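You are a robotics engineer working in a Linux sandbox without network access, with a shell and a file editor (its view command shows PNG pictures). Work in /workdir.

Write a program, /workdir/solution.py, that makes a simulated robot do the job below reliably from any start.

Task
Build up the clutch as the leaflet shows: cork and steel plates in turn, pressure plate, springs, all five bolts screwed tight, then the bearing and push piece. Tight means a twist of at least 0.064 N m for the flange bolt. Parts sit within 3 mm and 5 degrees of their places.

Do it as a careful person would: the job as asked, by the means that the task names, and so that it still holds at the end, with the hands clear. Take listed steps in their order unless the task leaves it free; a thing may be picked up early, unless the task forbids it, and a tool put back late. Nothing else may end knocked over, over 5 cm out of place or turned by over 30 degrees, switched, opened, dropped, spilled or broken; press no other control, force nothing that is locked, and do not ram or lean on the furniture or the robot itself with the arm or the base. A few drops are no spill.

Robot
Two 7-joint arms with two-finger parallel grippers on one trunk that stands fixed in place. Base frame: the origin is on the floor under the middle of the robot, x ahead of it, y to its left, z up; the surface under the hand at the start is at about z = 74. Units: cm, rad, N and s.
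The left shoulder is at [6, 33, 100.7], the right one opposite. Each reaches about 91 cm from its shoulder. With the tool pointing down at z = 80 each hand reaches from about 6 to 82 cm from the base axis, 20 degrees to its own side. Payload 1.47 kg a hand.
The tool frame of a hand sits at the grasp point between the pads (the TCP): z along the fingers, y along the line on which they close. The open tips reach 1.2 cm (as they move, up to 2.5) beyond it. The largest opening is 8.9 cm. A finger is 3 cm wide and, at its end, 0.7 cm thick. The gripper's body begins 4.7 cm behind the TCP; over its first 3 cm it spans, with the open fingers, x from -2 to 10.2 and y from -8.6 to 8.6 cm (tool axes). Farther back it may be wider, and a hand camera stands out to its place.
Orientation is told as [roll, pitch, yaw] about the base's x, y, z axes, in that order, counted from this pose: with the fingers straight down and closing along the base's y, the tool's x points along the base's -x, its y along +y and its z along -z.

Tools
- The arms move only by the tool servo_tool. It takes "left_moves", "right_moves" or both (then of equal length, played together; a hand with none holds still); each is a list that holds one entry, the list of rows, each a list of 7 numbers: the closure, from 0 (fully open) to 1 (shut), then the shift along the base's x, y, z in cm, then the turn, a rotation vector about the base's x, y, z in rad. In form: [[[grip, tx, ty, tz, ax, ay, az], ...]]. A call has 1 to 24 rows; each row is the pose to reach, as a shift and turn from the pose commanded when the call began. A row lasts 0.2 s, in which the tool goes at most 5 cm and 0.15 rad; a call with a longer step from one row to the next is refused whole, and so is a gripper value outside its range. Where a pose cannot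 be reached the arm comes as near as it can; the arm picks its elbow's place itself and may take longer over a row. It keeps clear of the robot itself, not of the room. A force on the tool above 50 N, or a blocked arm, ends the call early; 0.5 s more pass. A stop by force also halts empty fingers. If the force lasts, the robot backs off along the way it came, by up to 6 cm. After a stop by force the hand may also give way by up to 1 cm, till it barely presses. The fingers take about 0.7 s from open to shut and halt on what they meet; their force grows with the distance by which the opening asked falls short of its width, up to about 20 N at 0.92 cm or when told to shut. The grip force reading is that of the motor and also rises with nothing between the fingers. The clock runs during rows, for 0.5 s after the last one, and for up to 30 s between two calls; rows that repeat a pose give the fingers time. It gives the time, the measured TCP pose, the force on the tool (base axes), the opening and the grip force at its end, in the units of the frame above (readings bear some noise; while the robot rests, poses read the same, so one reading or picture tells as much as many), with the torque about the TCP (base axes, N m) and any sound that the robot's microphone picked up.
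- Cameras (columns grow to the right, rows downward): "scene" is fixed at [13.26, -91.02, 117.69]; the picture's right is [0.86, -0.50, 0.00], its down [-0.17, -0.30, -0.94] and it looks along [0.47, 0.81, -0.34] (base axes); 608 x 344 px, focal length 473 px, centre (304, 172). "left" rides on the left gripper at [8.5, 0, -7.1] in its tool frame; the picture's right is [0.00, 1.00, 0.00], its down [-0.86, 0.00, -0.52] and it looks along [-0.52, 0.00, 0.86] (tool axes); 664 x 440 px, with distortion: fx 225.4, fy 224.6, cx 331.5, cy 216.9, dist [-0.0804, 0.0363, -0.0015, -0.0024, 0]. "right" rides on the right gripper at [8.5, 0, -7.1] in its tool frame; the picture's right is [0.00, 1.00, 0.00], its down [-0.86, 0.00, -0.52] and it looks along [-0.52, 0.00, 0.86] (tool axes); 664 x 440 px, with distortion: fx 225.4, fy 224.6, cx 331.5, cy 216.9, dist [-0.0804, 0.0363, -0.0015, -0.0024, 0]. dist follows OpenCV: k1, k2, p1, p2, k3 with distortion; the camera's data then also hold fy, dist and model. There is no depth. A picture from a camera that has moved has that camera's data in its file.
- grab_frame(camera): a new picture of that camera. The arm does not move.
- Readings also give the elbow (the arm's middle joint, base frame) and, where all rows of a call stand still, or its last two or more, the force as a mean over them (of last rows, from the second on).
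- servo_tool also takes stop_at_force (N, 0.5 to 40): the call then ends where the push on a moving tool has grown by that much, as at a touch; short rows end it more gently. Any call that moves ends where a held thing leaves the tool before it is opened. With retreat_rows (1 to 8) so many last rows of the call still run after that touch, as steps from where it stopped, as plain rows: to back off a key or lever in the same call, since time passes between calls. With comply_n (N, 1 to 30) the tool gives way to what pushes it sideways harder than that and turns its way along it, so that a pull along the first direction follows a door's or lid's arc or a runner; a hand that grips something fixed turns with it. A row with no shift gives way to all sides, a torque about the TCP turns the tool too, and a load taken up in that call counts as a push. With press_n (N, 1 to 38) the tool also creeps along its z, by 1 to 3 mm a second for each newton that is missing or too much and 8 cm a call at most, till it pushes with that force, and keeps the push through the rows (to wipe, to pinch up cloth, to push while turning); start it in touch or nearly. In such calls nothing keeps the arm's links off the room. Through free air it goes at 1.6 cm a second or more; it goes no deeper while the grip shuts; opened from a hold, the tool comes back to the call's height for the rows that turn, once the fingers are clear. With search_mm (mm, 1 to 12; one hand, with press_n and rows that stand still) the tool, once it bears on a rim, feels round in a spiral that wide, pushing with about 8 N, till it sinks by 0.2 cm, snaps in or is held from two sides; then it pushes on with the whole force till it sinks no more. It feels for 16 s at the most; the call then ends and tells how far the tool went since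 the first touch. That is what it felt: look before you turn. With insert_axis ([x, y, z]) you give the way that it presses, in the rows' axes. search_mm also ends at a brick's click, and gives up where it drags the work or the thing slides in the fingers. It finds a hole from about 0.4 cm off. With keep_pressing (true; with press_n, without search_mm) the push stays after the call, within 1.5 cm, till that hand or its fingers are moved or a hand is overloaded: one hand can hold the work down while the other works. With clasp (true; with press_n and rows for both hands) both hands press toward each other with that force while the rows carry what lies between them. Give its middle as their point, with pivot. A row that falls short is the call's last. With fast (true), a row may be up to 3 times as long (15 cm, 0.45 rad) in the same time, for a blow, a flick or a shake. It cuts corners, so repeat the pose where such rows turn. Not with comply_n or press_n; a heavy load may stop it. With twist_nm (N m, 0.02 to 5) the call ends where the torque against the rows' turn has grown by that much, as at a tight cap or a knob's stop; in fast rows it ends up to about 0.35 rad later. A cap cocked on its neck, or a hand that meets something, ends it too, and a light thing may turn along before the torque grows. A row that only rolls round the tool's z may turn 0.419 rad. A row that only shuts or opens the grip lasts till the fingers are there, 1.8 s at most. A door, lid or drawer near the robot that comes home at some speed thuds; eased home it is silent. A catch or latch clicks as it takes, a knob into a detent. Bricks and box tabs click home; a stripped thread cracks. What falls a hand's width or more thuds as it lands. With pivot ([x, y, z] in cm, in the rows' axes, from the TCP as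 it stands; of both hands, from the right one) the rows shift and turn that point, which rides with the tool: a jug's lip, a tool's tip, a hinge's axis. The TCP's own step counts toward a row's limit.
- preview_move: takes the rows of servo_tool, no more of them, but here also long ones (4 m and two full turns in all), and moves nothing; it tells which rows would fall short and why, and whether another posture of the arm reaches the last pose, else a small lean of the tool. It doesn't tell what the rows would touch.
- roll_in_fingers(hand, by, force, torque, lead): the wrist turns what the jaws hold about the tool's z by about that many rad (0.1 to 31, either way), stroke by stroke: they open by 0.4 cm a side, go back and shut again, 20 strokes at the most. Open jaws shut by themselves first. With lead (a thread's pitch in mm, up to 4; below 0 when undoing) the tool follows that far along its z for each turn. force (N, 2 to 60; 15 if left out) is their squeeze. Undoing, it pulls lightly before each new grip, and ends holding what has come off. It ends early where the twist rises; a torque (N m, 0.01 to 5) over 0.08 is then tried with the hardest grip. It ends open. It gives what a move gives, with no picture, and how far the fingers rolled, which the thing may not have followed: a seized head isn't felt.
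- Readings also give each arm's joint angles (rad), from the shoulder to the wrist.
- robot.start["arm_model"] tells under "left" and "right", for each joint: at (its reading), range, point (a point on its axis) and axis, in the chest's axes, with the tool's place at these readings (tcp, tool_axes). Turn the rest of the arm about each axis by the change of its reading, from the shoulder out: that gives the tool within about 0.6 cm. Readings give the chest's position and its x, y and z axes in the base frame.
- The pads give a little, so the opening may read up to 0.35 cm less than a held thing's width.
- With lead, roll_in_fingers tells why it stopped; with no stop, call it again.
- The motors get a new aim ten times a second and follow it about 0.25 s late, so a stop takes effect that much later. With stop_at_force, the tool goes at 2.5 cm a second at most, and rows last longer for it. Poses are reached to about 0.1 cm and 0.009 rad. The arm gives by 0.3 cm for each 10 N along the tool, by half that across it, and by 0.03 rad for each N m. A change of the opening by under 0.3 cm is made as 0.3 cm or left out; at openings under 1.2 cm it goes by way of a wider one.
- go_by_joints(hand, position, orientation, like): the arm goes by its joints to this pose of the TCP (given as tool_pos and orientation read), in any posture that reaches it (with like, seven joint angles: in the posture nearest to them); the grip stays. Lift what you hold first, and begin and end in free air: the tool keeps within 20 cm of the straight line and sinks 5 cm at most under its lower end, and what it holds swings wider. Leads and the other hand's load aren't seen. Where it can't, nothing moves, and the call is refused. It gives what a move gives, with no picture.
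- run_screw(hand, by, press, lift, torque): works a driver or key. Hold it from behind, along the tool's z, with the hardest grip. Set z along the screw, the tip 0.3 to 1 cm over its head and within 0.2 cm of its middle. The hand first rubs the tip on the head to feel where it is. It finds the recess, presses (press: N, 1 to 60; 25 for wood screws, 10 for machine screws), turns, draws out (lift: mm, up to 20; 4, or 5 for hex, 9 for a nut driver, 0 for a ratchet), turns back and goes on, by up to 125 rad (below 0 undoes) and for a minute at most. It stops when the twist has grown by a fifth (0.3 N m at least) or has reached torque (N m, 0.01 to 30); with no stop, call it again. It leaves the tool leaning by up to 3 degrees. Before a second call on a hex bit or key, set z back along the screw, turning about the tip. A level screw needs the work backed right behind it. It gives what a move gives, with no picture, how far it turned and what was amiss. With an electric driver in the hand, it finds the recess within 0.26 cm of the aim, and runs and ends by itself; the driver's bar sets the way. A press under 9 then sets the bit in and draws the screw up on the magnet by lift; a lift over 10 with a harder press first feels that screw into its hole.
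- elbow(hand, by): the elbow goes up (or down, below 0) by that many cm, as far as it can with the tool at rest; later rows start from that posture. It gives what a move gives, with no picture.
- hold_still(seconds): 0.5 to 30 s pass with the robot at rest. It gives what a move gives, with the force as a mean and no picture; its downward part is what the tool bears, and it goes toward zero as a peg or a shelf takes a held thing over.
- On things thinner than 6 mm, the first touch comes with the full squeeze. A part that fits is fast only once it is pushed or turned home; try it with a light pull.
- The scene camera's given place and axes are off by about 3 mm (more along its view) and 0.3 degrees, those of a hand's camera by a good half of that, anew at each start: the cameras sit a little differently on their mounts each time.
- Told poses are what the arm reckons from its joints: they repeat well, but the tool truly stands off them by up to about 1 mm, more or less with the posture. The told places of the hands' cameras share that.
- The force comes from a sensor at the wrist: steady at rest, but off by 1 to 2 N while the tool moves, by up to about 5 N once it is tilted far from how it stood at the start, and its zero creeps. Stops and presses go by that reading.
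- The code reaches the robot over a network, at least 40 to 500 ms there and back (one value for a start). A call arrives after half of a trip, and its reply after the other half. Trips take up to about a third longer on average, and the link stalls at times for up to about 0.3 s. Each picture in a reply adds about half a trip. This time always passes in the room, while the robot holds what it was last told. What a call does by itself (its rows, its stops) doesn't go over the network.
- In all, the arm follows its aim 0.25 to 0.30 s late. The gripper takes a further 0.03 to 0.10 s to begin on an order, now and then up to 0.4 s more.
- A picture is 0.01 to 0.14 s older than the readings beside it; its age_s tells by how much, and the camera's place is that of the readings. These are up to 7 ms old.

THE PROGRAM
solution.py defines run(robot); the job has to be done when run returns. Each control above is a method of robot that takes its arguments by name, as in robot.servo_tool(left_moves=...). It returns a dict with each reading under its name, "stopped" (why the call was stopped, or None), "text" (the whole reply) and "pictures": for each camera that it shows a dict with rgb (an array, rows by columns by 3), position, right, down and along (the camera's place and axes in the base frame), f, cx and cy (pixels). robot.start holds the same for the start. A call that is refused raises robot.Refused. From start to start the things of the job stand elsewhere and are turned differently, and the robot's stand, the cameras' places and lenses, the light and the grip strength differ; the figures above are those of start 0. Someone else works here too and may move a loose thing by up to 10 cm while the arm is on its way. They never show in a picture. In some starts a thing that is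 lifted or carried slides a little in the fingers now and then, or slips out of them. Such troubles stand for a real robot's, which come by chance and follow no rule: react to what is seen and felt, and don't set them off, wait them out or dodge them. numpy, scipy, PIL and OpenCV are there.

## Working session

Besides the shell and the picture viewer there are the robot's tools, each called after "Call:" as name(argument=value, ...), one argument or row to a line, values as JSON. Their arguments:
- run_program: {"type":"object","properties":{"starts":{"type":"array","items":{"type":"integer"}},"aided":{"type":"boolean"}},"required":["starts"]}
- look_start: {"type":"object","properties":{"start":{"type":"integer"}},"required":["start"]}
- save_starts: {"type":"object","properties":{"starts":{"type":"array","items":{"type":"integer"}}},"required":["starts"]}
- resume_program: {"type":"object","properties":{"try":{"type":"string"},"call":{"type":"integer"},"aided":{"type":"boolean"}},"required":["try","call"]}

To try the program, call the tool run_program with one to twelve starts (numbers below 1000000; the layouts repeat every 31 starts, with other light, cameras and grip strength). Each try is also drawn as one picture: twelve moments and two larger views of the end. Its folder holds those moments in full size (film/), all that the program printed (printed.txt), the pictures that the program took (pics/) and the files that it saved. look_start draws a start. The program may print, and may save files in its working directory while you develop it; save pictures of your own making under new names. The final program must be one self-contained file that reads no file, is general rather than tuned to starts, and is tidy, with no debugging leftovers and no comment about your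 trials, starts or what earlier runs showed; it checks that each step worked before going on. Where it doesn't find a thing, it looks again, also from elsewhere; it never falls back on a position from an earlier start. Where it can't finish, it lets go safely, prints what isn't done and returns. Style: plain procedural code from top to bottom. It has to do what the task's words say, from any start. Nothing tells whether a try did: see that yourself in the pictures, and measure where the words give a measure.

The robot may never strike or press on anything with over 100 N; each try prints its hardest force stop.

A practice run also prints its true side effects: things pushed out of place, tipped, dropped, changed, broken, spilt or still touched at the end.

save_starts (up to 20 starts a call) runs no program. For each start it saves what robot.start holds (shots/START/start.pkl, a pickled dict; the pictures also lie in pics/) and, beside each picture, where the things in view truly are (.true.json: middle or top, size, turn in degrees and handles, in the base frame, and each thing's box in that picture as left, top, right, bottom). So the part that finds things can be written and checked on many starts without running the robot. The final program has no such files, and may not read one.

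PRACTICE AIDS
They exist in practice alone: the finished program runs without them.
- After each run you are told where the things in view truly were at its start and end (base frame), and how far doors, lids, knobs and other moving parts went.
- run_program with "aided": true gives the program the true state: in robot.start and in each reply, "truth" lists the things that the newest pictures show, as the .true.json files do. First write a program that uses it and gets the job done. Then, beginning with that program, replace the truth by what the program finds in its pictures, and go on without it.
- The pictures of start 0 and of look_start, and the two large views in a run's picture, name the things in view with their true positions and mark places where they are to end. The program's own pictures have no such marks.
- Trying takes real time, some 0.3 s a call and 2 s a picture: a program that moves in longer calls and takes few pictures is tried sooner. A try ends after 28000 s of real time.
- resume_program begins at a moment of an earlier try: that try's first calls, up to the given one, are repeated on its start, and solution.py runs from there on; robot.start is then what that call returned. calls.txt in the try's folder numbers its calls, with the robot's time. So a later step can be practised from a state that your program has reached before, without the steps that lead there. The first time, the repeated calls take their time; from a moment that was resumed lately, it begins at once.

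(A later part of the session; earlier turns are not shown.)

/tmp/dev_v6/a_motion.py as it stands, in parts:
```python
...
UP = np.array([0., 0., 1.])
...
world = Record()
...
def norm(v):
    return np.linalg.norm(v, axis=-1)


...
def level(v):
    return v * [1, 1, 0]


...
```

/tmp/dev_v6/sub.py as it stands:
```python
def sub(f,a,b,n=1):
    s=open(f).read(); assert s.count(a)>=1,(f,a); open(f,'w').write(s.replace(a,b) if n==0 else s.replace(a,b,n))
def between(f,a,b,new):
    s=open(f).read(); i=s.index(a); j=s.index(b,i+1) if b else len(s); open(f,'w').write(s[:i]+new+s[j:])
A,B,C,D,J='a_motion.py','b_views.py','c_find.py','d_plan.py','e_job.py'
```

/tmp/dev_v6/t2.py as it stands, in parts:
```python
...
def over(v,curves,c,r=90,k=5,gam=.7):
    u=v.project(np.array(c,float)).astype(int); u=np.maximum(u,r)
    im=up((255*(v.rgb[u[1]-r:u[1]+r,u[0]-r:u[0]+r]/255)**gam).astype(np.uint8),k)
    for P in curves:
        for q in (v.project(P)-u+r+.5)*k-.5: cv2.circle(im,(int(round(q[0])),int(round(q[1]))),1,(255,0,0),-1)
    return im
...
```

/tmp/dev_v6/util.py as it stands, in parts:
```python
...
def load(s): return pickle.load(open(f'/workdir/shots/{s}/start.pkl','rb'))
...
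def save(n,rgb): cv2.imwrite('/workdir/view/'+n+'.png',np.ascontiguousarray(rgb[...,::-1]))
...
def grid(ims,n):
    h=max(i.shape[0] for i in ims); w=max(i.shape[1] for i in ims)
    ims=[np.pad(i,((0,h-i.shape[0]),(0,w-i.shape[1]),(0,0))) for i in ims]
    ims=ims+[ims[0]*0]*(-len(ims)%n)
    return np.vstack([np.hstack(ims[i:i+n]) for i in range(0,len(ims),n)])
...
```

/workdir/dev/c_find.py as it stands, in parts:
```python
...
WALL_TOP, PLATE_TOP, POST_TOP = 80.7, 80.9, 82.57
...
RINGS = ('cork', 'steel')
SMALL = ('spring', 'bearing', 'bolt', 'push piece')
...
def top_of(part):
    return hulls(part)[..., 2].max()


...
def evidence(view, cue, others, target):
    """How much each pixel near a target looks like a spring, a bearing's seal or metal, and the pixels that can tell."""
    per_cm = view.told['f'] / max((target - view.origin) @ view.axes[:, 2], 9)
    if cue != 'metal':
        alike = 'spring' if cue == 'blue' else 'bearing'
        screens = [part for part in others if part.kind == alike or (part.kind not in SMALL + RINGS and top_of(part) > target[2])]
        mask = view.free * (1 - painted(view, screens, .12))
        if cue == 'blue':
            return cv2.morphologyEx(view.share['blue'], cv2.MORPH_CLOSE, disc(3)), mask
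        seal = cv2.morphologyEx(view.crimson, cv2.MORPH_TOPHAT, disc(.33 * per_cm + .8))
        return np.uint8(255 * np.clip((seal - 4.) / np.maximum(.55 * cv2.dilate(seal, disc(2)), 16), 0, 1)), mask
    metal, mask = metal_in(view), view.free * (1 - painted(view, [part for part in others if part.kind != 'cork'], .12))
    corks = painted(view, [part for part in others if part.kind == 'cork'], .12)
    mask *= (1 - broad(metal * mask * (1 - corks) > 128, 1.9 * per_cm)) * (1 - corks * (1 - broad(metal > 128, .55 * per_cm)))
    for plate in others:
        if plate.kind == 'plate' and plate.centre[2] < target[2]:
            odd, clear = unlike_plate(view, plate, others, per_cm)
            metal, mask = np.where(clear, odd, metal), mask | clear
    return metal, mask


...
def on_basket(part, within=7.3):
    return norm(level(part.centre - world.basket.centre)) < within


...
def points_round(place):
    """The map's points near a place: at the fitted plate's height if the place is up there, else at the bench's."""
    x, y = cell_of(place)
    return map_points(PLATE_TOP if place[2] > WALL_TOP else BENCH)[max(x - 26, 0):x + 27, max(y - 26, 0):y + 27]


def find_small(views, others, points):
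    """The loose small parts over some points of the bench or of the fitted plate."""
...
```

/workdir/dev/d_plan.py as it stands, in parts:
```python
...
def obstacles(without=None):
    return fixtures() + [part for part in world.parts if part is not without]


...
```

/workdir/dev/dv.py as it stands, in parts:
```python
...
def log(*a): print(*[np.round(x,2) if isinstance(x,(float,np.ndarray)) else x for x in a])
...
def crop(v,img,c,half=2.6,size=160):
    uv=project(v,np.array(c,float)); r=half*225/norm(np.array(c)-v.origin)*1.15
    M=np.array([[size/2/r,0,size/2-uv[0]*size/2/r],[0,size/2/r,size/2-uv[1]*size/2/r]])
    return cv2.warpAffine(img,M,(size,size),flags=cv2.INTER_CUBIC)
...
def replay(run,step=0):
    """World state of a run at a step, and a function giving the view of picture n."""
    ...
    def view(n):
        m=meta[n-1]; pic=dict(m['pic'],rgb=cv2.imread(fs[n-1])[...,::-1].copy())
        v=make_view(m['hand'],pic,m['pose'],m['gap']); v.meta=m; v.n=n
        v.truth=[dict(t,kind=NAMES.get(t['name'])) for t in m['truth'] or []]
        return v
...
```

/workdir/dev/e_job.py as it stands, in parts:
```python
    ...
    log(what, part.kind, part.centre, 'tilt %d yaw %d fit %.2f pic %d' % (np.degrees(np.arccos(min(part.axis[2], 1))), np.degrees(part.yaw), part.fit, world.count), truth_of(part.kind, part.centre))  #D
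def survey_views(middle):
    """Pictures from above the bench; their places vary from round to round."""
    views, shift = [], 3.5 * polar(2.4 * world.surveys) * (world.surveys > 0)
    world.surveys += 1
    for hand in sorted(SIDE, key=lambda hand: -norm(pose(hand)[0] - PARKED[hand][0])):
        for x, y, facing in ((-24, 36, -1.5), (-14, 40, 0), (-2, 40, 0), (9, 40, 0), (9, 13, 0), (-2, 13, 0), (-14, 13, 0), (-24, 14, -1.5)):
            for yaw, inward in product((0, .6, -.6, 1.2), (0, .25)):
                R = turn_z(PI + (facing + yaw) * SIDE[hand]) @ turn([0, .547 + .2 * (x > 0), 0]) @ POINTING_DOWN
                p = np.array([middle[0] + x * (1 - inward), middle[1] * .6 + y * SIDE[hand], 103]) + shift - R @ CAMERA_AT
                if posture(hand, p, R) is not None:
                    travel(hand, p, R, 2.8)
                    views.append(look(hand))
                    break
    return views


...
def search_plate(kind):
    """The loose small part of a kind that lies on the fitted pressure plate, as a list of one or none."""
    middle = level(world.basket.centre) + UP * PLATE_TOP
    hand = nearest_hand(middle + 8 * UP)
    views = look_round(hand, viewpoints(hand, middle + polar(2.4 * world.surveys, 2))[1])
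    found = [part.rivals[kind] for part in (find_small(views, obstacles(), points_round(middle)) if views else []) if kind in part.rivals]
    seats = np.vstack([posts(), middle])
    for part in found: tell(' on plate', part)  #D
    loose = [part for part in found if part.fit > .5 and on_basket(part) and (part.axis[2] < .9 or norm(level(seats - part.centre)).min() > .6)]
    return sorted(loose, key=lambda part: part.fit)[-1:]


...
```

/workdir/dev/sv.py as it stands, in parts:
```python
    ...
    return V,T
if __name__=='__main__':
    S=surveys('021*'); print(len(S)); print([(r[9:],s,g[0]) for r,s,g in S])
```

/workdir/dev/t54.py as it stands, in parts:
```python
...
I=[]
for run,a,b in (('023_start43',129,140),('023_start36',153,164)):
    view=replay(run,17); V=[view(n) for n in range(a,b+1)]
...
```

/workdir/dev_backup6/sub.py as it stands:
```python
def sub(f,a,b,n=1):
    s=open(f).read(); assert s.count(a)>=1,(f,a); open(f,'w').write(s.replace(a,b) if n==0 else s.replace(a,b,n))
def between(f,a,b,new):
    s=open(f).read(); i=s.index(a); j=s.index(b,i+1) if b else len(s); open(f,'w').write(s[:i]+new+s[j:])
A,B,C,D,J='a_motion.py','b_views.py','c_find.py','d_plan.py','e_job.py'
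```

```bash
cd /workdir/runs; for r in 026_start78 026_start80 026_start85 026_start86; do echo "## $r"; sed -n '/== STEP 14/,$p' $r/log.txt | grep -E "STEP|INJECT|CRASH|not found|on plate|TRY|drag|set down| grip |shut|HEARD|out of reach| seen" | cut -c1-150 | head -42; done
```

```text
## 026_start78
1034 == STEP 14 bolt
1034 TRY bolt [74.02, -14.9, 75.5] 0
1045  seen bolt [73.94, -14.84, 75.5] tilt 0 yaw 0 fit 0.68 pic 107 
1048  grip right fit lean 0.00 cost 0.0 open 2.5 rise 0.00 [73.94, -14.84, 78.24]
1056  shut short 0.0 gap 1.2 of 1.2 [0.0, -0.01, 0.07] [-0.2, -0.3, 0.0]
1069 INJECT drop bolt [-1.23, -1.76, 86.2] pic 108
1145  on plate bolt [61.45, -19.91, 81.53] tilt 107 yaw 0 fit 0.50 pic 126 
1155 TRY bolt [74.0, -18.82, 75.5] 0
1166  seen bolt [73.97, -18.79, 75.5] tilt 0 yaw 0 fit 0.68 pic 128 
1169  grip right fit lean 0.00 cost 0.0 open 2.5 rise 0.00 [73.97, -18.8, 78.24]
1175  shut short 0.0 gap 1.2 of 1.2 [-0.02, -0.03, 0.01] [-0.1, 0.8, -0.7]
1402 == STEP 15 bolt
1408 TRY bolt [56.86, -24.38, 74.87] 0
1417  seen bolt [56.83, -24.45, 74.8] tilt 52 yaw 0 fit 0.81 pic 133 
1422  grip right rough lean 0.10 cost 1.8 open 3.1 rise 0.07 [57.22, -25.35, 77.24]
1430  shut short 0.0 gap 1.76 of 1.8 [0.03, 0.02, -0.02] [0.0, 0.8, -0.1]
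1449  set down bolt [41.92, 0.06, 74.97] [0.34, -0.89, -0.31]
1460 TRY bolt [41.92, 0.06, 74.97] 0
1470  seen bolt [41.7, 0.02, 74.9] tilt 107 yaw 0 fit 0.83 pic 136 
1473  grip left pass lean 0.00 cost 0.0 open 1.9 rise 0.00 [40.77, 1.74, 77.23]
1479  shut short 0.0 gap 0.56 of 0.6 [-0.01, -0.08, -0.02] [-0.3, 0.2, 0.4]
1693 == STEP 16 bolt
1699 TRY bolt [65.28, -5.44, 74.94] 0
1711  seen bolt [65.28, -5.49, 74.93] tilt 107 yaw 0 fit 0.81 pic 141 
1718  grip right rough lean 0.00 cost 2.3 open 3.7 rise 0.46 [65.22, -5.45, 77.35]
1726  shut short 0.0 gap 2.31 of 2.4 [0.03, -0.0, -0.01] [0.7, 0.0, 0.4]
1739  set down bolt [42.07, 0.04, 74.96] [0.58, 0.75, -0.3]
1746 TRY bolt [42.07, 0.04, 74.96] 0
1756  seen bolt [42.0, 0.24, 74.87] tilt 108 yaw 0 fit 0.81 pic 144 TRUTH [0.0, -0.14, 0.03] yaw 53 tilt 108
1761  grip left pass lean 0.00 cost 0.0 open 1.9 rise 0.00 [40.82, -1.36, 77.22]
1768  shut short 0.0 gap 0.56 of 0.6 [0.01, 0.02, -0.02] [-0.2, 0.2, 0.2]
1800 INJECT drop bolt [-1.55, 0.08, 86.2] pic 145
1878  on plate bolt [60.89, -14.13, 82.49] tilt 108 yaw 0 fit 0.58 pic 163 
1878  on plate bolt [61.81, -19.69, 81.65] tilt 108 yaw 0 fit 0.53 pic 163 
1878 TRY bolt [60.89, -14.13, 82.49] 0
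1885    not found; saw [('push piece', [61.3, -20.2, 81.5], 0.59)] pic 165
1979  on plate bolt [62.09, -19.52, 81.95] tilt 107 yaw 0 fit 0.51 pic 183 
1979  on plate bolt [63.32, -16.63, 82.26] tilt 107 yaw 0 fit 0.53 pic 183 TRUTH [0.98, 1.63, 0.44] yaw 98 tilt 0
1979  on plate bolt [63.13, -17.87, 83.31] tilt 108 yaw 0 fit 0.47 pic 183 
1979  on plate bolt [62.88, -12.85, 83.83] tilt 69 yaw 0 fit 0.60 pic 183 TRUTH [1.42, -2.15, -1.13] yaw 98 tilt 0
1979 TRY bolt [56.99, -5.79, 75.95] 0
1992    not found; saw [('push piece', [56.9, -5.6, 75.3], 0.75)] pic 185
## 026_start80
864 == STEP 14 bolt
864 TRY bolt [69.08, -10.97, 75.5] 0
874  seen bolt [69.11, -10.94, 75.5] tilt 0 yaw 0 fit 0.82 pic 104 
878  grip right fit lean 0.00 cost 0.0 open 2.5 rise 0.00 [69.1, -10.94, 78.24]
883  shut short 0.0 gap 1.2 of 1.2 [-0.05, -0.08, -0.04] [-1.5, -0.4, 0.6]
894 INJECT drop bolt [2.86, 1.37, 86.2] pic 105
952 TRY bolt [45.43, -8.45, 74.87] 0
976  seen bolt [45.42, -8.51, 74.8] tilt 53 yaw 0 fit 0.85 pic 123 
983  grip right fit lean 0.80 cost 1.6 open 2.5 rise 0.16 [44.27, -6.84, 76.91]
990  shut short 0.0 gap 1.37 of 1.2 [0.05, -0.04, 0.07] [-1.2, -0.4, 1.0]
1180 == STEP 15 bolt
1180 TRY bolt [55.6, -24.58, 74.85] 0
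1190  seen bolt [55.63, -24.63, 74.84] tilt 53 yaw 0 fit 0.76 pic 128 
1199  grip right rough lean 0.10 cost 1.7 open 3.1 rise 0.04 [55.31, -25.57, 77.24]
1206  shut short 0.0 gap 1.73 of 1.8 [0.02, 0.05, -0.0] [-1.5, -0.5, 0.0]
1226  set down bolt [36.66, -1.77, 74.96] [0.55, -0.78, -0.31]
1226 TRY bolt [36.66, -1.77, 74.96] 0
1238  seen bolt [36.68, -1.61, 74.89] tilt 108 yaw 0 fit 0.82 pic 131 
1243  grip left pass lean 0.00 cost 0.0 open 1.9 rise 0.00 [35.48, -0.06, 77.22]
1250  shut short 0.0 gap 0.55 of 0.6 [0.01, 0.01, 0.07] [-0.1, 0.0, 1.1]
1476 == STEP 16 bolt
1476 TRY bolt [65.5, -22.89, 75.05] 0
1488  seen bolt [65.55, -22.95, 74.98] tilt 107 yaw 0 fit 0.79 pic 136 
1496  grip right rough lean 0.30 cost 3.0 open 3.1 rise 0.54 [65.71, -22.96, 77.71]
1503  shut short 0.0 gap 1.68 of 1.8 [0.06, -0.05, 0.02] [-1.2, -0.4, 0.2]
1516  set down bolt [36.79, -1.73, 74.97] [0.94, 0.15, -0.31]
1516 TRY bolt [36.79, -1.73, 74.97] 0
1524  seen bolt [36.75, -1.63, 74.98] tilt 107 yaw 0 fit 0.82 pic 139 
1530  grip right pass lean 0.00 cost 0.0 open 1.9 rise 0.00 [34.83, -1.93, 77.28]
1536  shut short 0.0 gap 0.55 of 0.6 [0.03, -0.02, -0.01] [-1.3, -0.2, 0.0]
1561 SETBACK a place is out of reach
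1572  set down bolt [36.78, -1.82, 75.08] [0.15, 0.51, 0.85]
1628 TRY bolt [36.96, -1.61, 74.79] 0
1656  seen bolt [36.96, -1.65, 74.74] tilt 54 yaw 0 fit 0.85 pic 158 
1664  grip left fit lean 0.80 cost 1.8 open 2.5 rise 0.21 [37.76, 0.26, 76.91]
1672  shut short 0.0 gap 1.37 of 1.2 [0.03, -0.01, 0.06] [0.1, -0.1, 1.2]
1674 SETBACK a place is out of reach
1682  set down bolt [39.7, -7.24, 74.87] [0.16, 0.8, 0.58]
1738 TRY bolt [39.69, -7.1, 74.83] 0
1761  seen bolt [39.68, -7.15, 74.74] tilt 54 yaw 0 fit 0.81 pic 177 
1764  grip left fit lean 0.80 cost 1.8 open 2.5 rise 0.23 [40.03, -5.14, 76.91]
1772  shut short 0.0 gap 1.37 of 1.2 [0.02, -0.01, 0.02] [-0.1, -0.2, 1.2]
## 026_start85
1122 == STEP 14 bolt
1122 TRY bolt [68.94, -7.0, 75.5] 0
1132  seen bolt [68.9, -7.02, 75.5] tilt 0 yaw 0 fit 0.78 pic 113 TRUTH [0.0, 0.02, -0.0] yaw -90 tilt 0
1135  grip right fit lean 0.00 cost 0.0 open 2.5 rise 0.00 [68.89, -7.02, 78.24]
1141  shut short 0.0 gap 1.2 of 1.2 [-0.03, -0.02, 0.09] [0.1, 0.0, 0.2]
1154 INJECT drop bolt [-0.51, -1.8, 86.2] pic 114
1238  on plate bolt [54.72, -19.65, 82.22] tilt 106 yaw 0 fit 0.48 pic 132 TRUTH [-0.12, 0.15, -0.42] yaw -104 tilt 107
1246 TRY bolt [68.91, -15.05, 75.5] 0
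1261  seen bolt [68.88, -15.04, 75.5] tilt 0 yaw 0 fit 0.72 pic 134 
1264  grip right fit lean 0.00 cost 0.0 open 2.5 rise 0.00 [68.88, -15.0, 78.24]
1272  shut short 0.0 gap 1.2 of 1.2 [-0.02, 0.05, 0.01] [0.3, -0.1, 0.4]
1476 == STEP 15 bolt
1482 TRY bolt [46.64, -22.2, 74.96] 0
1494  seen bolt [46.63, -22.2, 74.9] tilt 108 yaw 0 fit 0.78 pic 139 
1498  grip right pass lean 0.00 cost 0.4 open 1.9 rise 0.18 [46.27, -24.13, 77.42]
1507  shut short 0.01 gap 0.56 of 0.6 [0.01, -0.01, 0.01] [0.6, -0.5, 0.3]
1721 == STEP 16 bolt
1727 TRY bolt [46.6, -9.19, 74.88] 0
1736  seen bolt [46.6, -9.14, 74.86] tilt 108 yaw 0 fit 0.81 pic 144 
1741  grip left rough lean 0.10 cost 2.3 open 3.7 rise 0.33 [46.39, -9.1, 77.22]
1749  shut short 0.0 gap 2.32 of 2.4 [0.06, -0.02, -0.07] [0.1, -0.7, 1.0]
1766  set down bolt [41.5, 0.72, 74.96] [0.28, -0.91, -0.31]
1774 TRY bolt [41.5, 0.72, 74.96] 0
1784  seen bolt [41.45, 0.75, 74.94] tilt 107 yaw 0 fit 0.81 pic 147 
1791  grip left pass lean 0.00 cost 0.0 open 1.9 rise 0.00 [40.86, 2.62, 77.27]
1804  shut short 0.0 gap 0.56 of 0.6 [-0.03, -0.03, -0.06] [0.2, -0.2, 0.6]
1834 INJECT drop bolt [-3.96, 1.03, 86.2] pic 148
1918  on plate bolt [52.49, -14.15, 82.0] tilt 0 yaw 0 fit 0.71 pic 166 
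1928 TRY bolt [52.49, -14.15, 82.0] 0
1935  seen bolt [52.9, -13.93, 82.1] tilt 108 yaw 0 fit 0.73 pic 168 
1941  grip left fit lean 0.00 cost 1.0 open 2.5 rise 0.00 [52.01, -14.47, 84.74]
1948  shut short 0.0 gap 1.36 of 1.2 [-0.02, 0.01, -0.0] [0.6, -0.9, -0.1]
1950 SETBACK a place is out of reach
1965  set down bolt [41.54, 0.74, 75.11] [0.45, -0.0, 0.89]
2052  on plate bolt [54.75, -19.71, 81.69] tilt 106 yaw 0 fit 0.58 pic 187 TRUTH [-0.15, 0.21, 0.11] yaw -104 tilt 107
2052 TRY bolt [54.75, -19.71, 81.69] 0
2065  seen bolt [55.08, -20.02, 82.0] tilt 0 yaw 0 fit 0.56 pic 189 TRUTH [-0.48, 0.52, -0.2] yaw -104 tilt 107
2077  grip right rough lean 0.00 cost 2.0 open 3.7 rise 0.00 [54.47, -20.44, 83.79]
2087  shut short 0.0 gap 2.32 of 2.4 [-0.02, -0.05, -0.01] [-0.4, 0.1, 0.3]
2099  set down bolt [36.22, -0.02, 74.97] [0.48, 0.82, -0.31]
2099 TRY bolt [36.22, -0.02, 74.97] 0
2108  seen bolt [35.97, 0.01, 74.91] tilt 108 yaw 0 fit 0.82 pic 193 TRUTH [0.03, -0.01, -0.01] yaw -10 tilt 107
## 026_start86
1162 == STEP 14 bolt
1162 TRY bolt [69.07, -8.9, 75.5] 0
1172  seen bolt [69.04, -8.93, 75.5] tilt 0 yaw 0 fit 0.68 pic 146 
1175  grip right fit lean 0.00 cost 0.0 open 2.5 rise 0.00 [69.03, -8.94, 78.24]
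1181  shut short 0.0 gap 1.19 of 1.2 [-0.04, -0.03, -0.03] [0.1, 0.2, -0.6]
1193 INJECT drop bolt [-1.71, -1.98, 86.2] pic 147
1252 TRY bolt [69.03, 3.09, 75.5] 0
1272  seen bolt [69.0, 3.09, 75.5] tilt 0 yaw 0 fit 0.80 pic 165 TRUTH [-0.0, -0.09, -0.0] yaw -90 tilt 0
1278  grip left fit lean 0.00 cost 0.0 open 2.5 rise 0.00 [69.02, 3.1, 78.24]
1284  shut short 0.0 gap 1.19 of 1.2 [-0.11, 0.01, -0.05] [0.6, -0.3, 0.1]
1490 == STEP 15 bolt
1490 TRY bolt [44.31, -6.22, 74.86] 0
1497  seen bolt [44.19, -6.2, 74.81] tilt 107 yaw 0 fit 0.82 pic 170 
1502  grip left pass lean 0.00 cost 0.0 open 1.9 rise 0.00 [42.96, -4.67, 77.13]
1507  shut short 0.0 gap 0.55 of 0.6 [0.01, 0.03, -0.05] [0.4, 0.2, 0.1]
1714 == STEP 16 bolt
1714 TRY bolt [54.03, -17.47, 75.08] 0
1722  seen bolt [54.01, -17.48, 75.05] tilt 108 yaw 0 fit 0.71 pic 175 
1731  grip right rough lean 0.00 cost 2.5 open 3.7 rise 0.00 [53.23, -17.23, 77.06]
1738  shut short 0.0 gap 2.32 of 2.4 [-0.02, 0.01, 0.1] [0.3, 0.3, -0.6]
1753  set down bolt [41.92, -0.0, 74.96] [0.41, -0.86, -0.3]
1753 TRY bolt [41.92, -0.0, 74.96] 0
1758  seen bolt [42.09, 0.05, 75.0] tilt 107 yaw 0 fit 0.76 pic 178 
1762  grip right pass lean 0.00 cost 0.0 open 1.9 rise 0.00 [41.19, 1.74, 77.31]
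1769  shut short 0.0 gap 0.55 of 0.6 [0.03, -0.05, 0.05] [0.5, 0.9, 0.0]
1799 INJECT drop bolt [1.19, 1.35, 86.2] pic 179
1878  on plate bolt [56.39, -5.06, 81.97] tilt 107 yaw 0 fit 0.49 pic 197 
1887 TRY bolt [65.67, 0.21, 74.97] 0
1896  seen bolt [65.63, 0.18, 74.99] tilt 108 yaw 0 fit 0.75 pic 199 
1903  grip right rough lean 0.30 cost 4.0 open 2.6 rise 0.55 [65.78, 0.24, 77.72]
1910  shut short 0.0 gap 1.71 of 1.8 [0.04, 0.01, 0.01] [0.2, -0.1, -0.3]
1923  set down bolt [41.94, 0.02, 74.97] [0.95, 0.01, -0.31]
1929 TRY bolt [41.94, 0.02, 74.97] 0
1935  seen bolt [41.95, 0.04, 75.07] tilt 107 yaw 0 fit 0.80 pic 202 
1939  grip right pass lean 0.00 cost 0.0 open 1.9 rise 0.00 [40.0, -0.04, 77.36]
1944  shut short 0.0 gap 0.55 of 0.6 [-0.02, 0.01, -0.01] [0.2, 0.3, -0.6]
1975    HEARD ['heard: thud']
1976 INJECT drop bolt [4.05, 1.62, 86.2] pic 203
2063 TRY bolt [66.14, 0.36, 74.89] 0
2075  seen bolt [66.15, 0.33, 74.82] tilt 108 yaw 0 fit 0.79 pic 223 
2075  drag left [66.3, 0.54, 78.19] lean 0.00 [-0.0, -2.0, 0.0]
2087   dragged [0.03, -1.99, -0.2]
```

```bash
cd /workdir/dev; export OMP_NUM_THREADS=1; cat > t60.py <<'EOF'
from dv import *
import re,collections
tot=collections.Counter(); over=collections.Counter(); n=collections.Counter(); nx=collections.Counter()
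def seg(a,b,c,key):
    P=a+np.linspace(0,1,200)[:,None]*(b-a); L=norm(level(b-a)); o=L*np.mean(norm(level(P-c))<7)
    tot[key]+=L; over[key]+=o; n[key]+=1; nx[key]+=o>0
for folder in sorted(glob.glob('/workdir/runs/02[34]_*')):
    c=None; at=None
    for l in open(folder+'/log.txt'):
        v=re.findall(r'\[([-\d., e]+)\]',l)
        if 'calibrate' in l: c=np.array(eval('['+v[2]+']'))
        if ' hover ' in l: kind=l.split('hover')[1].split('[')[0].strip(); pos=np.array(eval('['+v[0]+']'))
        if ' shut ' in l and kind in SMALL: at=pos; first=True
        if 'SETBACK' in l: at=None
        if at is None: continue
        if 'set down' in l: seg(at,np.array(eval('['+v[0]+']')),c,'rest'); at=None
        elif re.match(r'\d+  pass',l): m=np.array([41.,0,90]); seg(at,m,c,'pass'); at=m; first=False
        elif 'expected' in l: m=np.array(eval('['+v[0]+']')); seg(at,m,c,'show '+kind if first else 'show2'); seg(m,c,c,'final'); at=None
for k in tot: print(k,n[k],'crossing',nx[k],'len %.0f over %.0f'%(tot[k],over[k]))
EOF
python t60.py; cat > t58.py <<'EOF'
from dv import *
I=[]
def lastpairs(run,k):
    meta=pickle.load(open(f'/workdir/runs/{run}/meta.pkl','rb'))
    ns=[n for n in range(3,len(meta)) if meta[n-3]['name']=='survey_views' and meta[n-2]['name']=='look_round' and meta[n-1]['name']=='look_round']
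    return ns
for run,step in (('026_start78',17),('026_start80',18),('026_start85',19),('026_start86',16)):
    ns=lastpairs(run,0); print(run,ns); view=replay(run,step); c=level(world.basket.centre)+UP*81.5
    for n in (ns[-4]-1,ns[-4],ns[-2]-1,ns[-2]):
        v=view(n); I.append(crop(v,v.rgb,c,7.5,320))
save('a',grid(I,4))
EOF
python t58.py
```

```text
rest 37 crossing 12 len 1227 over 127
show spring 77 crossing 6 len 1327 over 54
final 193 crossing 193 len 2024 over 1350
show bolt 36 crossing 4 len 407 over 20
pass 49 crossing 3 len 667 over 30
show2 49 crossing 0 len 529 over 0
show bearing 16 crossing 4 len 351 over 31
show push piece 15 crossing 2 len 223 over 18
026_start78 [18, 69, 126, 163, 183, 203, 224, 263, 315, 365, 415, 467, 519]
026_start80 [18, 69, 123, 158, 177, 212, 230, 248, 266, 284, 302, 320, 338, 356, 374, 392, 410, 428, 446, 464, 482, 500]
026_start85 [18, 75, 132, 166, 187, 222, 243, 261, 279, 299, 317, 335, 353, 371, 393, 413, 431, 449, 469, 489, 513]
026_start86 [18, 69, 115, 135, 165, 197, 221, 243, 264, 286, 306, 326, 346, 371, 391, 411, 431, 451, 471, 491, 511]
```

View /workdir/view/a.png

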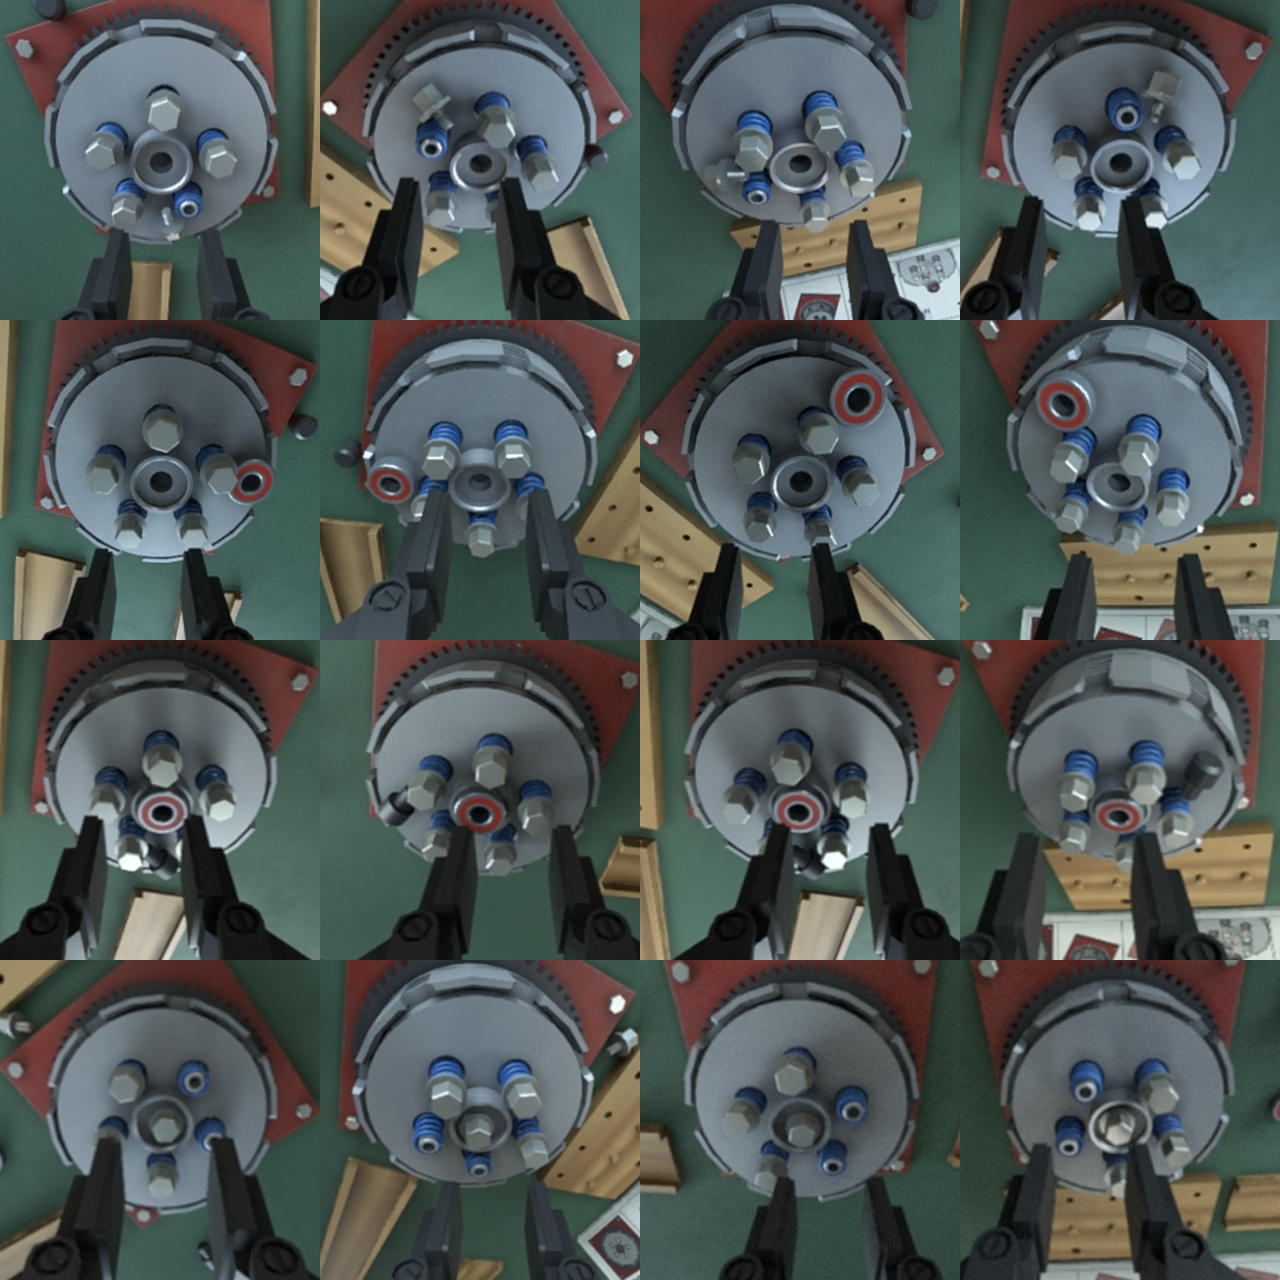

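```bash
cd /workdir/dev; export OMP_NUM_THREADS=1; python - <<'EOF'
from sub import *
sub(C,"""        screens = [part for part in others if part.kind == alike or (part.kind not in SMALL + RINGS and top_of(part) > target[2])]
""","""        screens = [part for part in others if part.kind == alike or (
            part.kind not in SMALL + RINGS and (part.centre[2] if part.kind == 'plate' else top_of(part)) > target[2])]
""")
EOF
cat > t61.py <<'EOF'
from dv import *
import sys, multiprocessing as mp
cv2.setNumThreads(1)
CASES=[('026_start78',17,'bolt',(0.1,-4.8,81.7),263),('026_start80',18,'bearing',(-4.6,-1.4,81.4),230),('026_start85',19,'push piece',(-2.3,5.5,81.5),413),('026_start86',16,'bolt',(-.2,-.2,82),197),
       ('025_start69',13,'bolt',(-2.9,-4.3,82),202),('025_start75',14,'bolt',(-1.5,-1,82.5),204),('026_start85',16,'bolt',(-1.9,-4.5,81.8),166),('023_start32',17,'bolt',(99,0,0),199),('023_start43',17,'bolt',(99,0,0),128)]
def pairs(run,first):
    meta=pickle.load(open(f'/workdir/runs/{run}/meta.pkl','rb'))
    return [n for n in range(first,len(meta)) if meta[n-3]['name']=='survey_views' and meta[n-2]['name']=='look_round' and meta[n-1]['name']=='look_round' and norm(level(meta[n-1]['pose'][0]-world.basket.centre))<12]
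def one(case):
    run,step,kind,t,first=case; view=replay(run,step); world.parts=[]; mid=level(world.basket.centre)+UP*PLATE_TOP; out=[]
    ns=pairs(run,first)[:2 if (run,step)==('026_start85',16) else 6]; many=len(sys.argv)>1
    for k,n in enumerate(ns):
        V=[view(n-1),view(n)]+([view(ns[k-1]-1),view(ns[k-1])] if many else [])
        F=[p.rivals[kind] for p in find_small(V,obstacles(),points_round(mid)) if kind in p.rivals]
        F=sorted([p for p in F if on_basket(p)],key=lambda p:-p.fit)
        out.append(' '.join('%s%.1f/t%d/f%.2f'%('e' if norm(p.centre-level(mid)-t)<2 else 'X',min(norm(p.centre-level(mid)-t),9),np.degrees(np.arccos(p.axis[2])),p.fit) for p in F[:2]) or '-')
    return '%s %s: '%(run,kind)+' | '.join(out)
if __name__=='__main__':
    with mp.Pool(2) as pool:
        for l in pool.imap(one,CASES): print(l)
EOF
time python t61.py
```

```text
026_start78 bolt: X5.2/t52/f0.56 e0.3/t109/f0.56 | e0.3/t108/f0.49 X4.9/t0/f0.46 | e0.4/t105/f0.46 | X5.0/t107/f0.56 e0.7/t109/f0.50 | X6.6/t179/f0.67 X5.0/t108/f0.59 | e0.3/t107/f0.50
026_start80 bearing: - | X4.2/t88/f0.09 | - | - | - | -
026_start85 push piece: - | e1.9/t0/f0.48 | X5.1/t0/f0.57 | X2.5/t89/f0.60 | X2.5/t88/f0.56 | -
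026_start86 bolt: e0.1/t107/f0.49 | - | e0.6/t179/f0.62 | X3.7/t107/f0.77 X6.6/t107/f0.52 | e0.9/t106/f0.61 | -
025_start69 bolt: e0.1/t0/f0.76 | e0.1/t0/f0.76 | - | X7.1/t0/f0.80 e0.1/t0/f0.80
025_start75 bolt: e1.3/t108/f0.56 X2.4/t107/f0.42 | e0.8/t107/f0.65 | e0.4/t0/f0.56 | e1.5/t108/f0.62
026_start85 bolt: X5.8/t0/f0.71 | e0.3/t106/f0.58
023_start32 bolt: - | X9.0/t179/f0.51 | X9.0/t107/f0.51 | X9.0/t178/f0.54 | X9.0/t107/f0.55 | -
023_start43 bolt: X9.0/t107/f0.55 | -
real	1m0.801s
user	1m56.914s
sys	0m0.819s
```

```bash
cd /workdir/dev; wc -l a_motion.py b_views.py c_find.py d_plan.py e_job.py; cat build.sh; ls /workdir/runs | tail -8
```

```text
   229 a_motion.py
    77 b_views.py
   673 c_find.py
   353 d_plan.py
   636 e_job.py
  1968 total
#!/bin/sh
# usage: build.sh [final | extra.py]
cd /workdir/dev
if [ "$1" = final ]; then cat a_motion.py b_views.py c_find.py d_plan.py e_job.py | grep -v '#D$' > ../solution.py
else cat a_motion.py b_views.py c_find.py d_plan.py e_job.py $1 > ../solution.py; fi
python -m py_compile ../solution.py; wc -l ../solution.py; python -m pyflakes ../solution.py 2>/dev/null
025_start69
025_start72
025_start75
025_start77
026_start78
026_start80
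026_start85
026_start86
```

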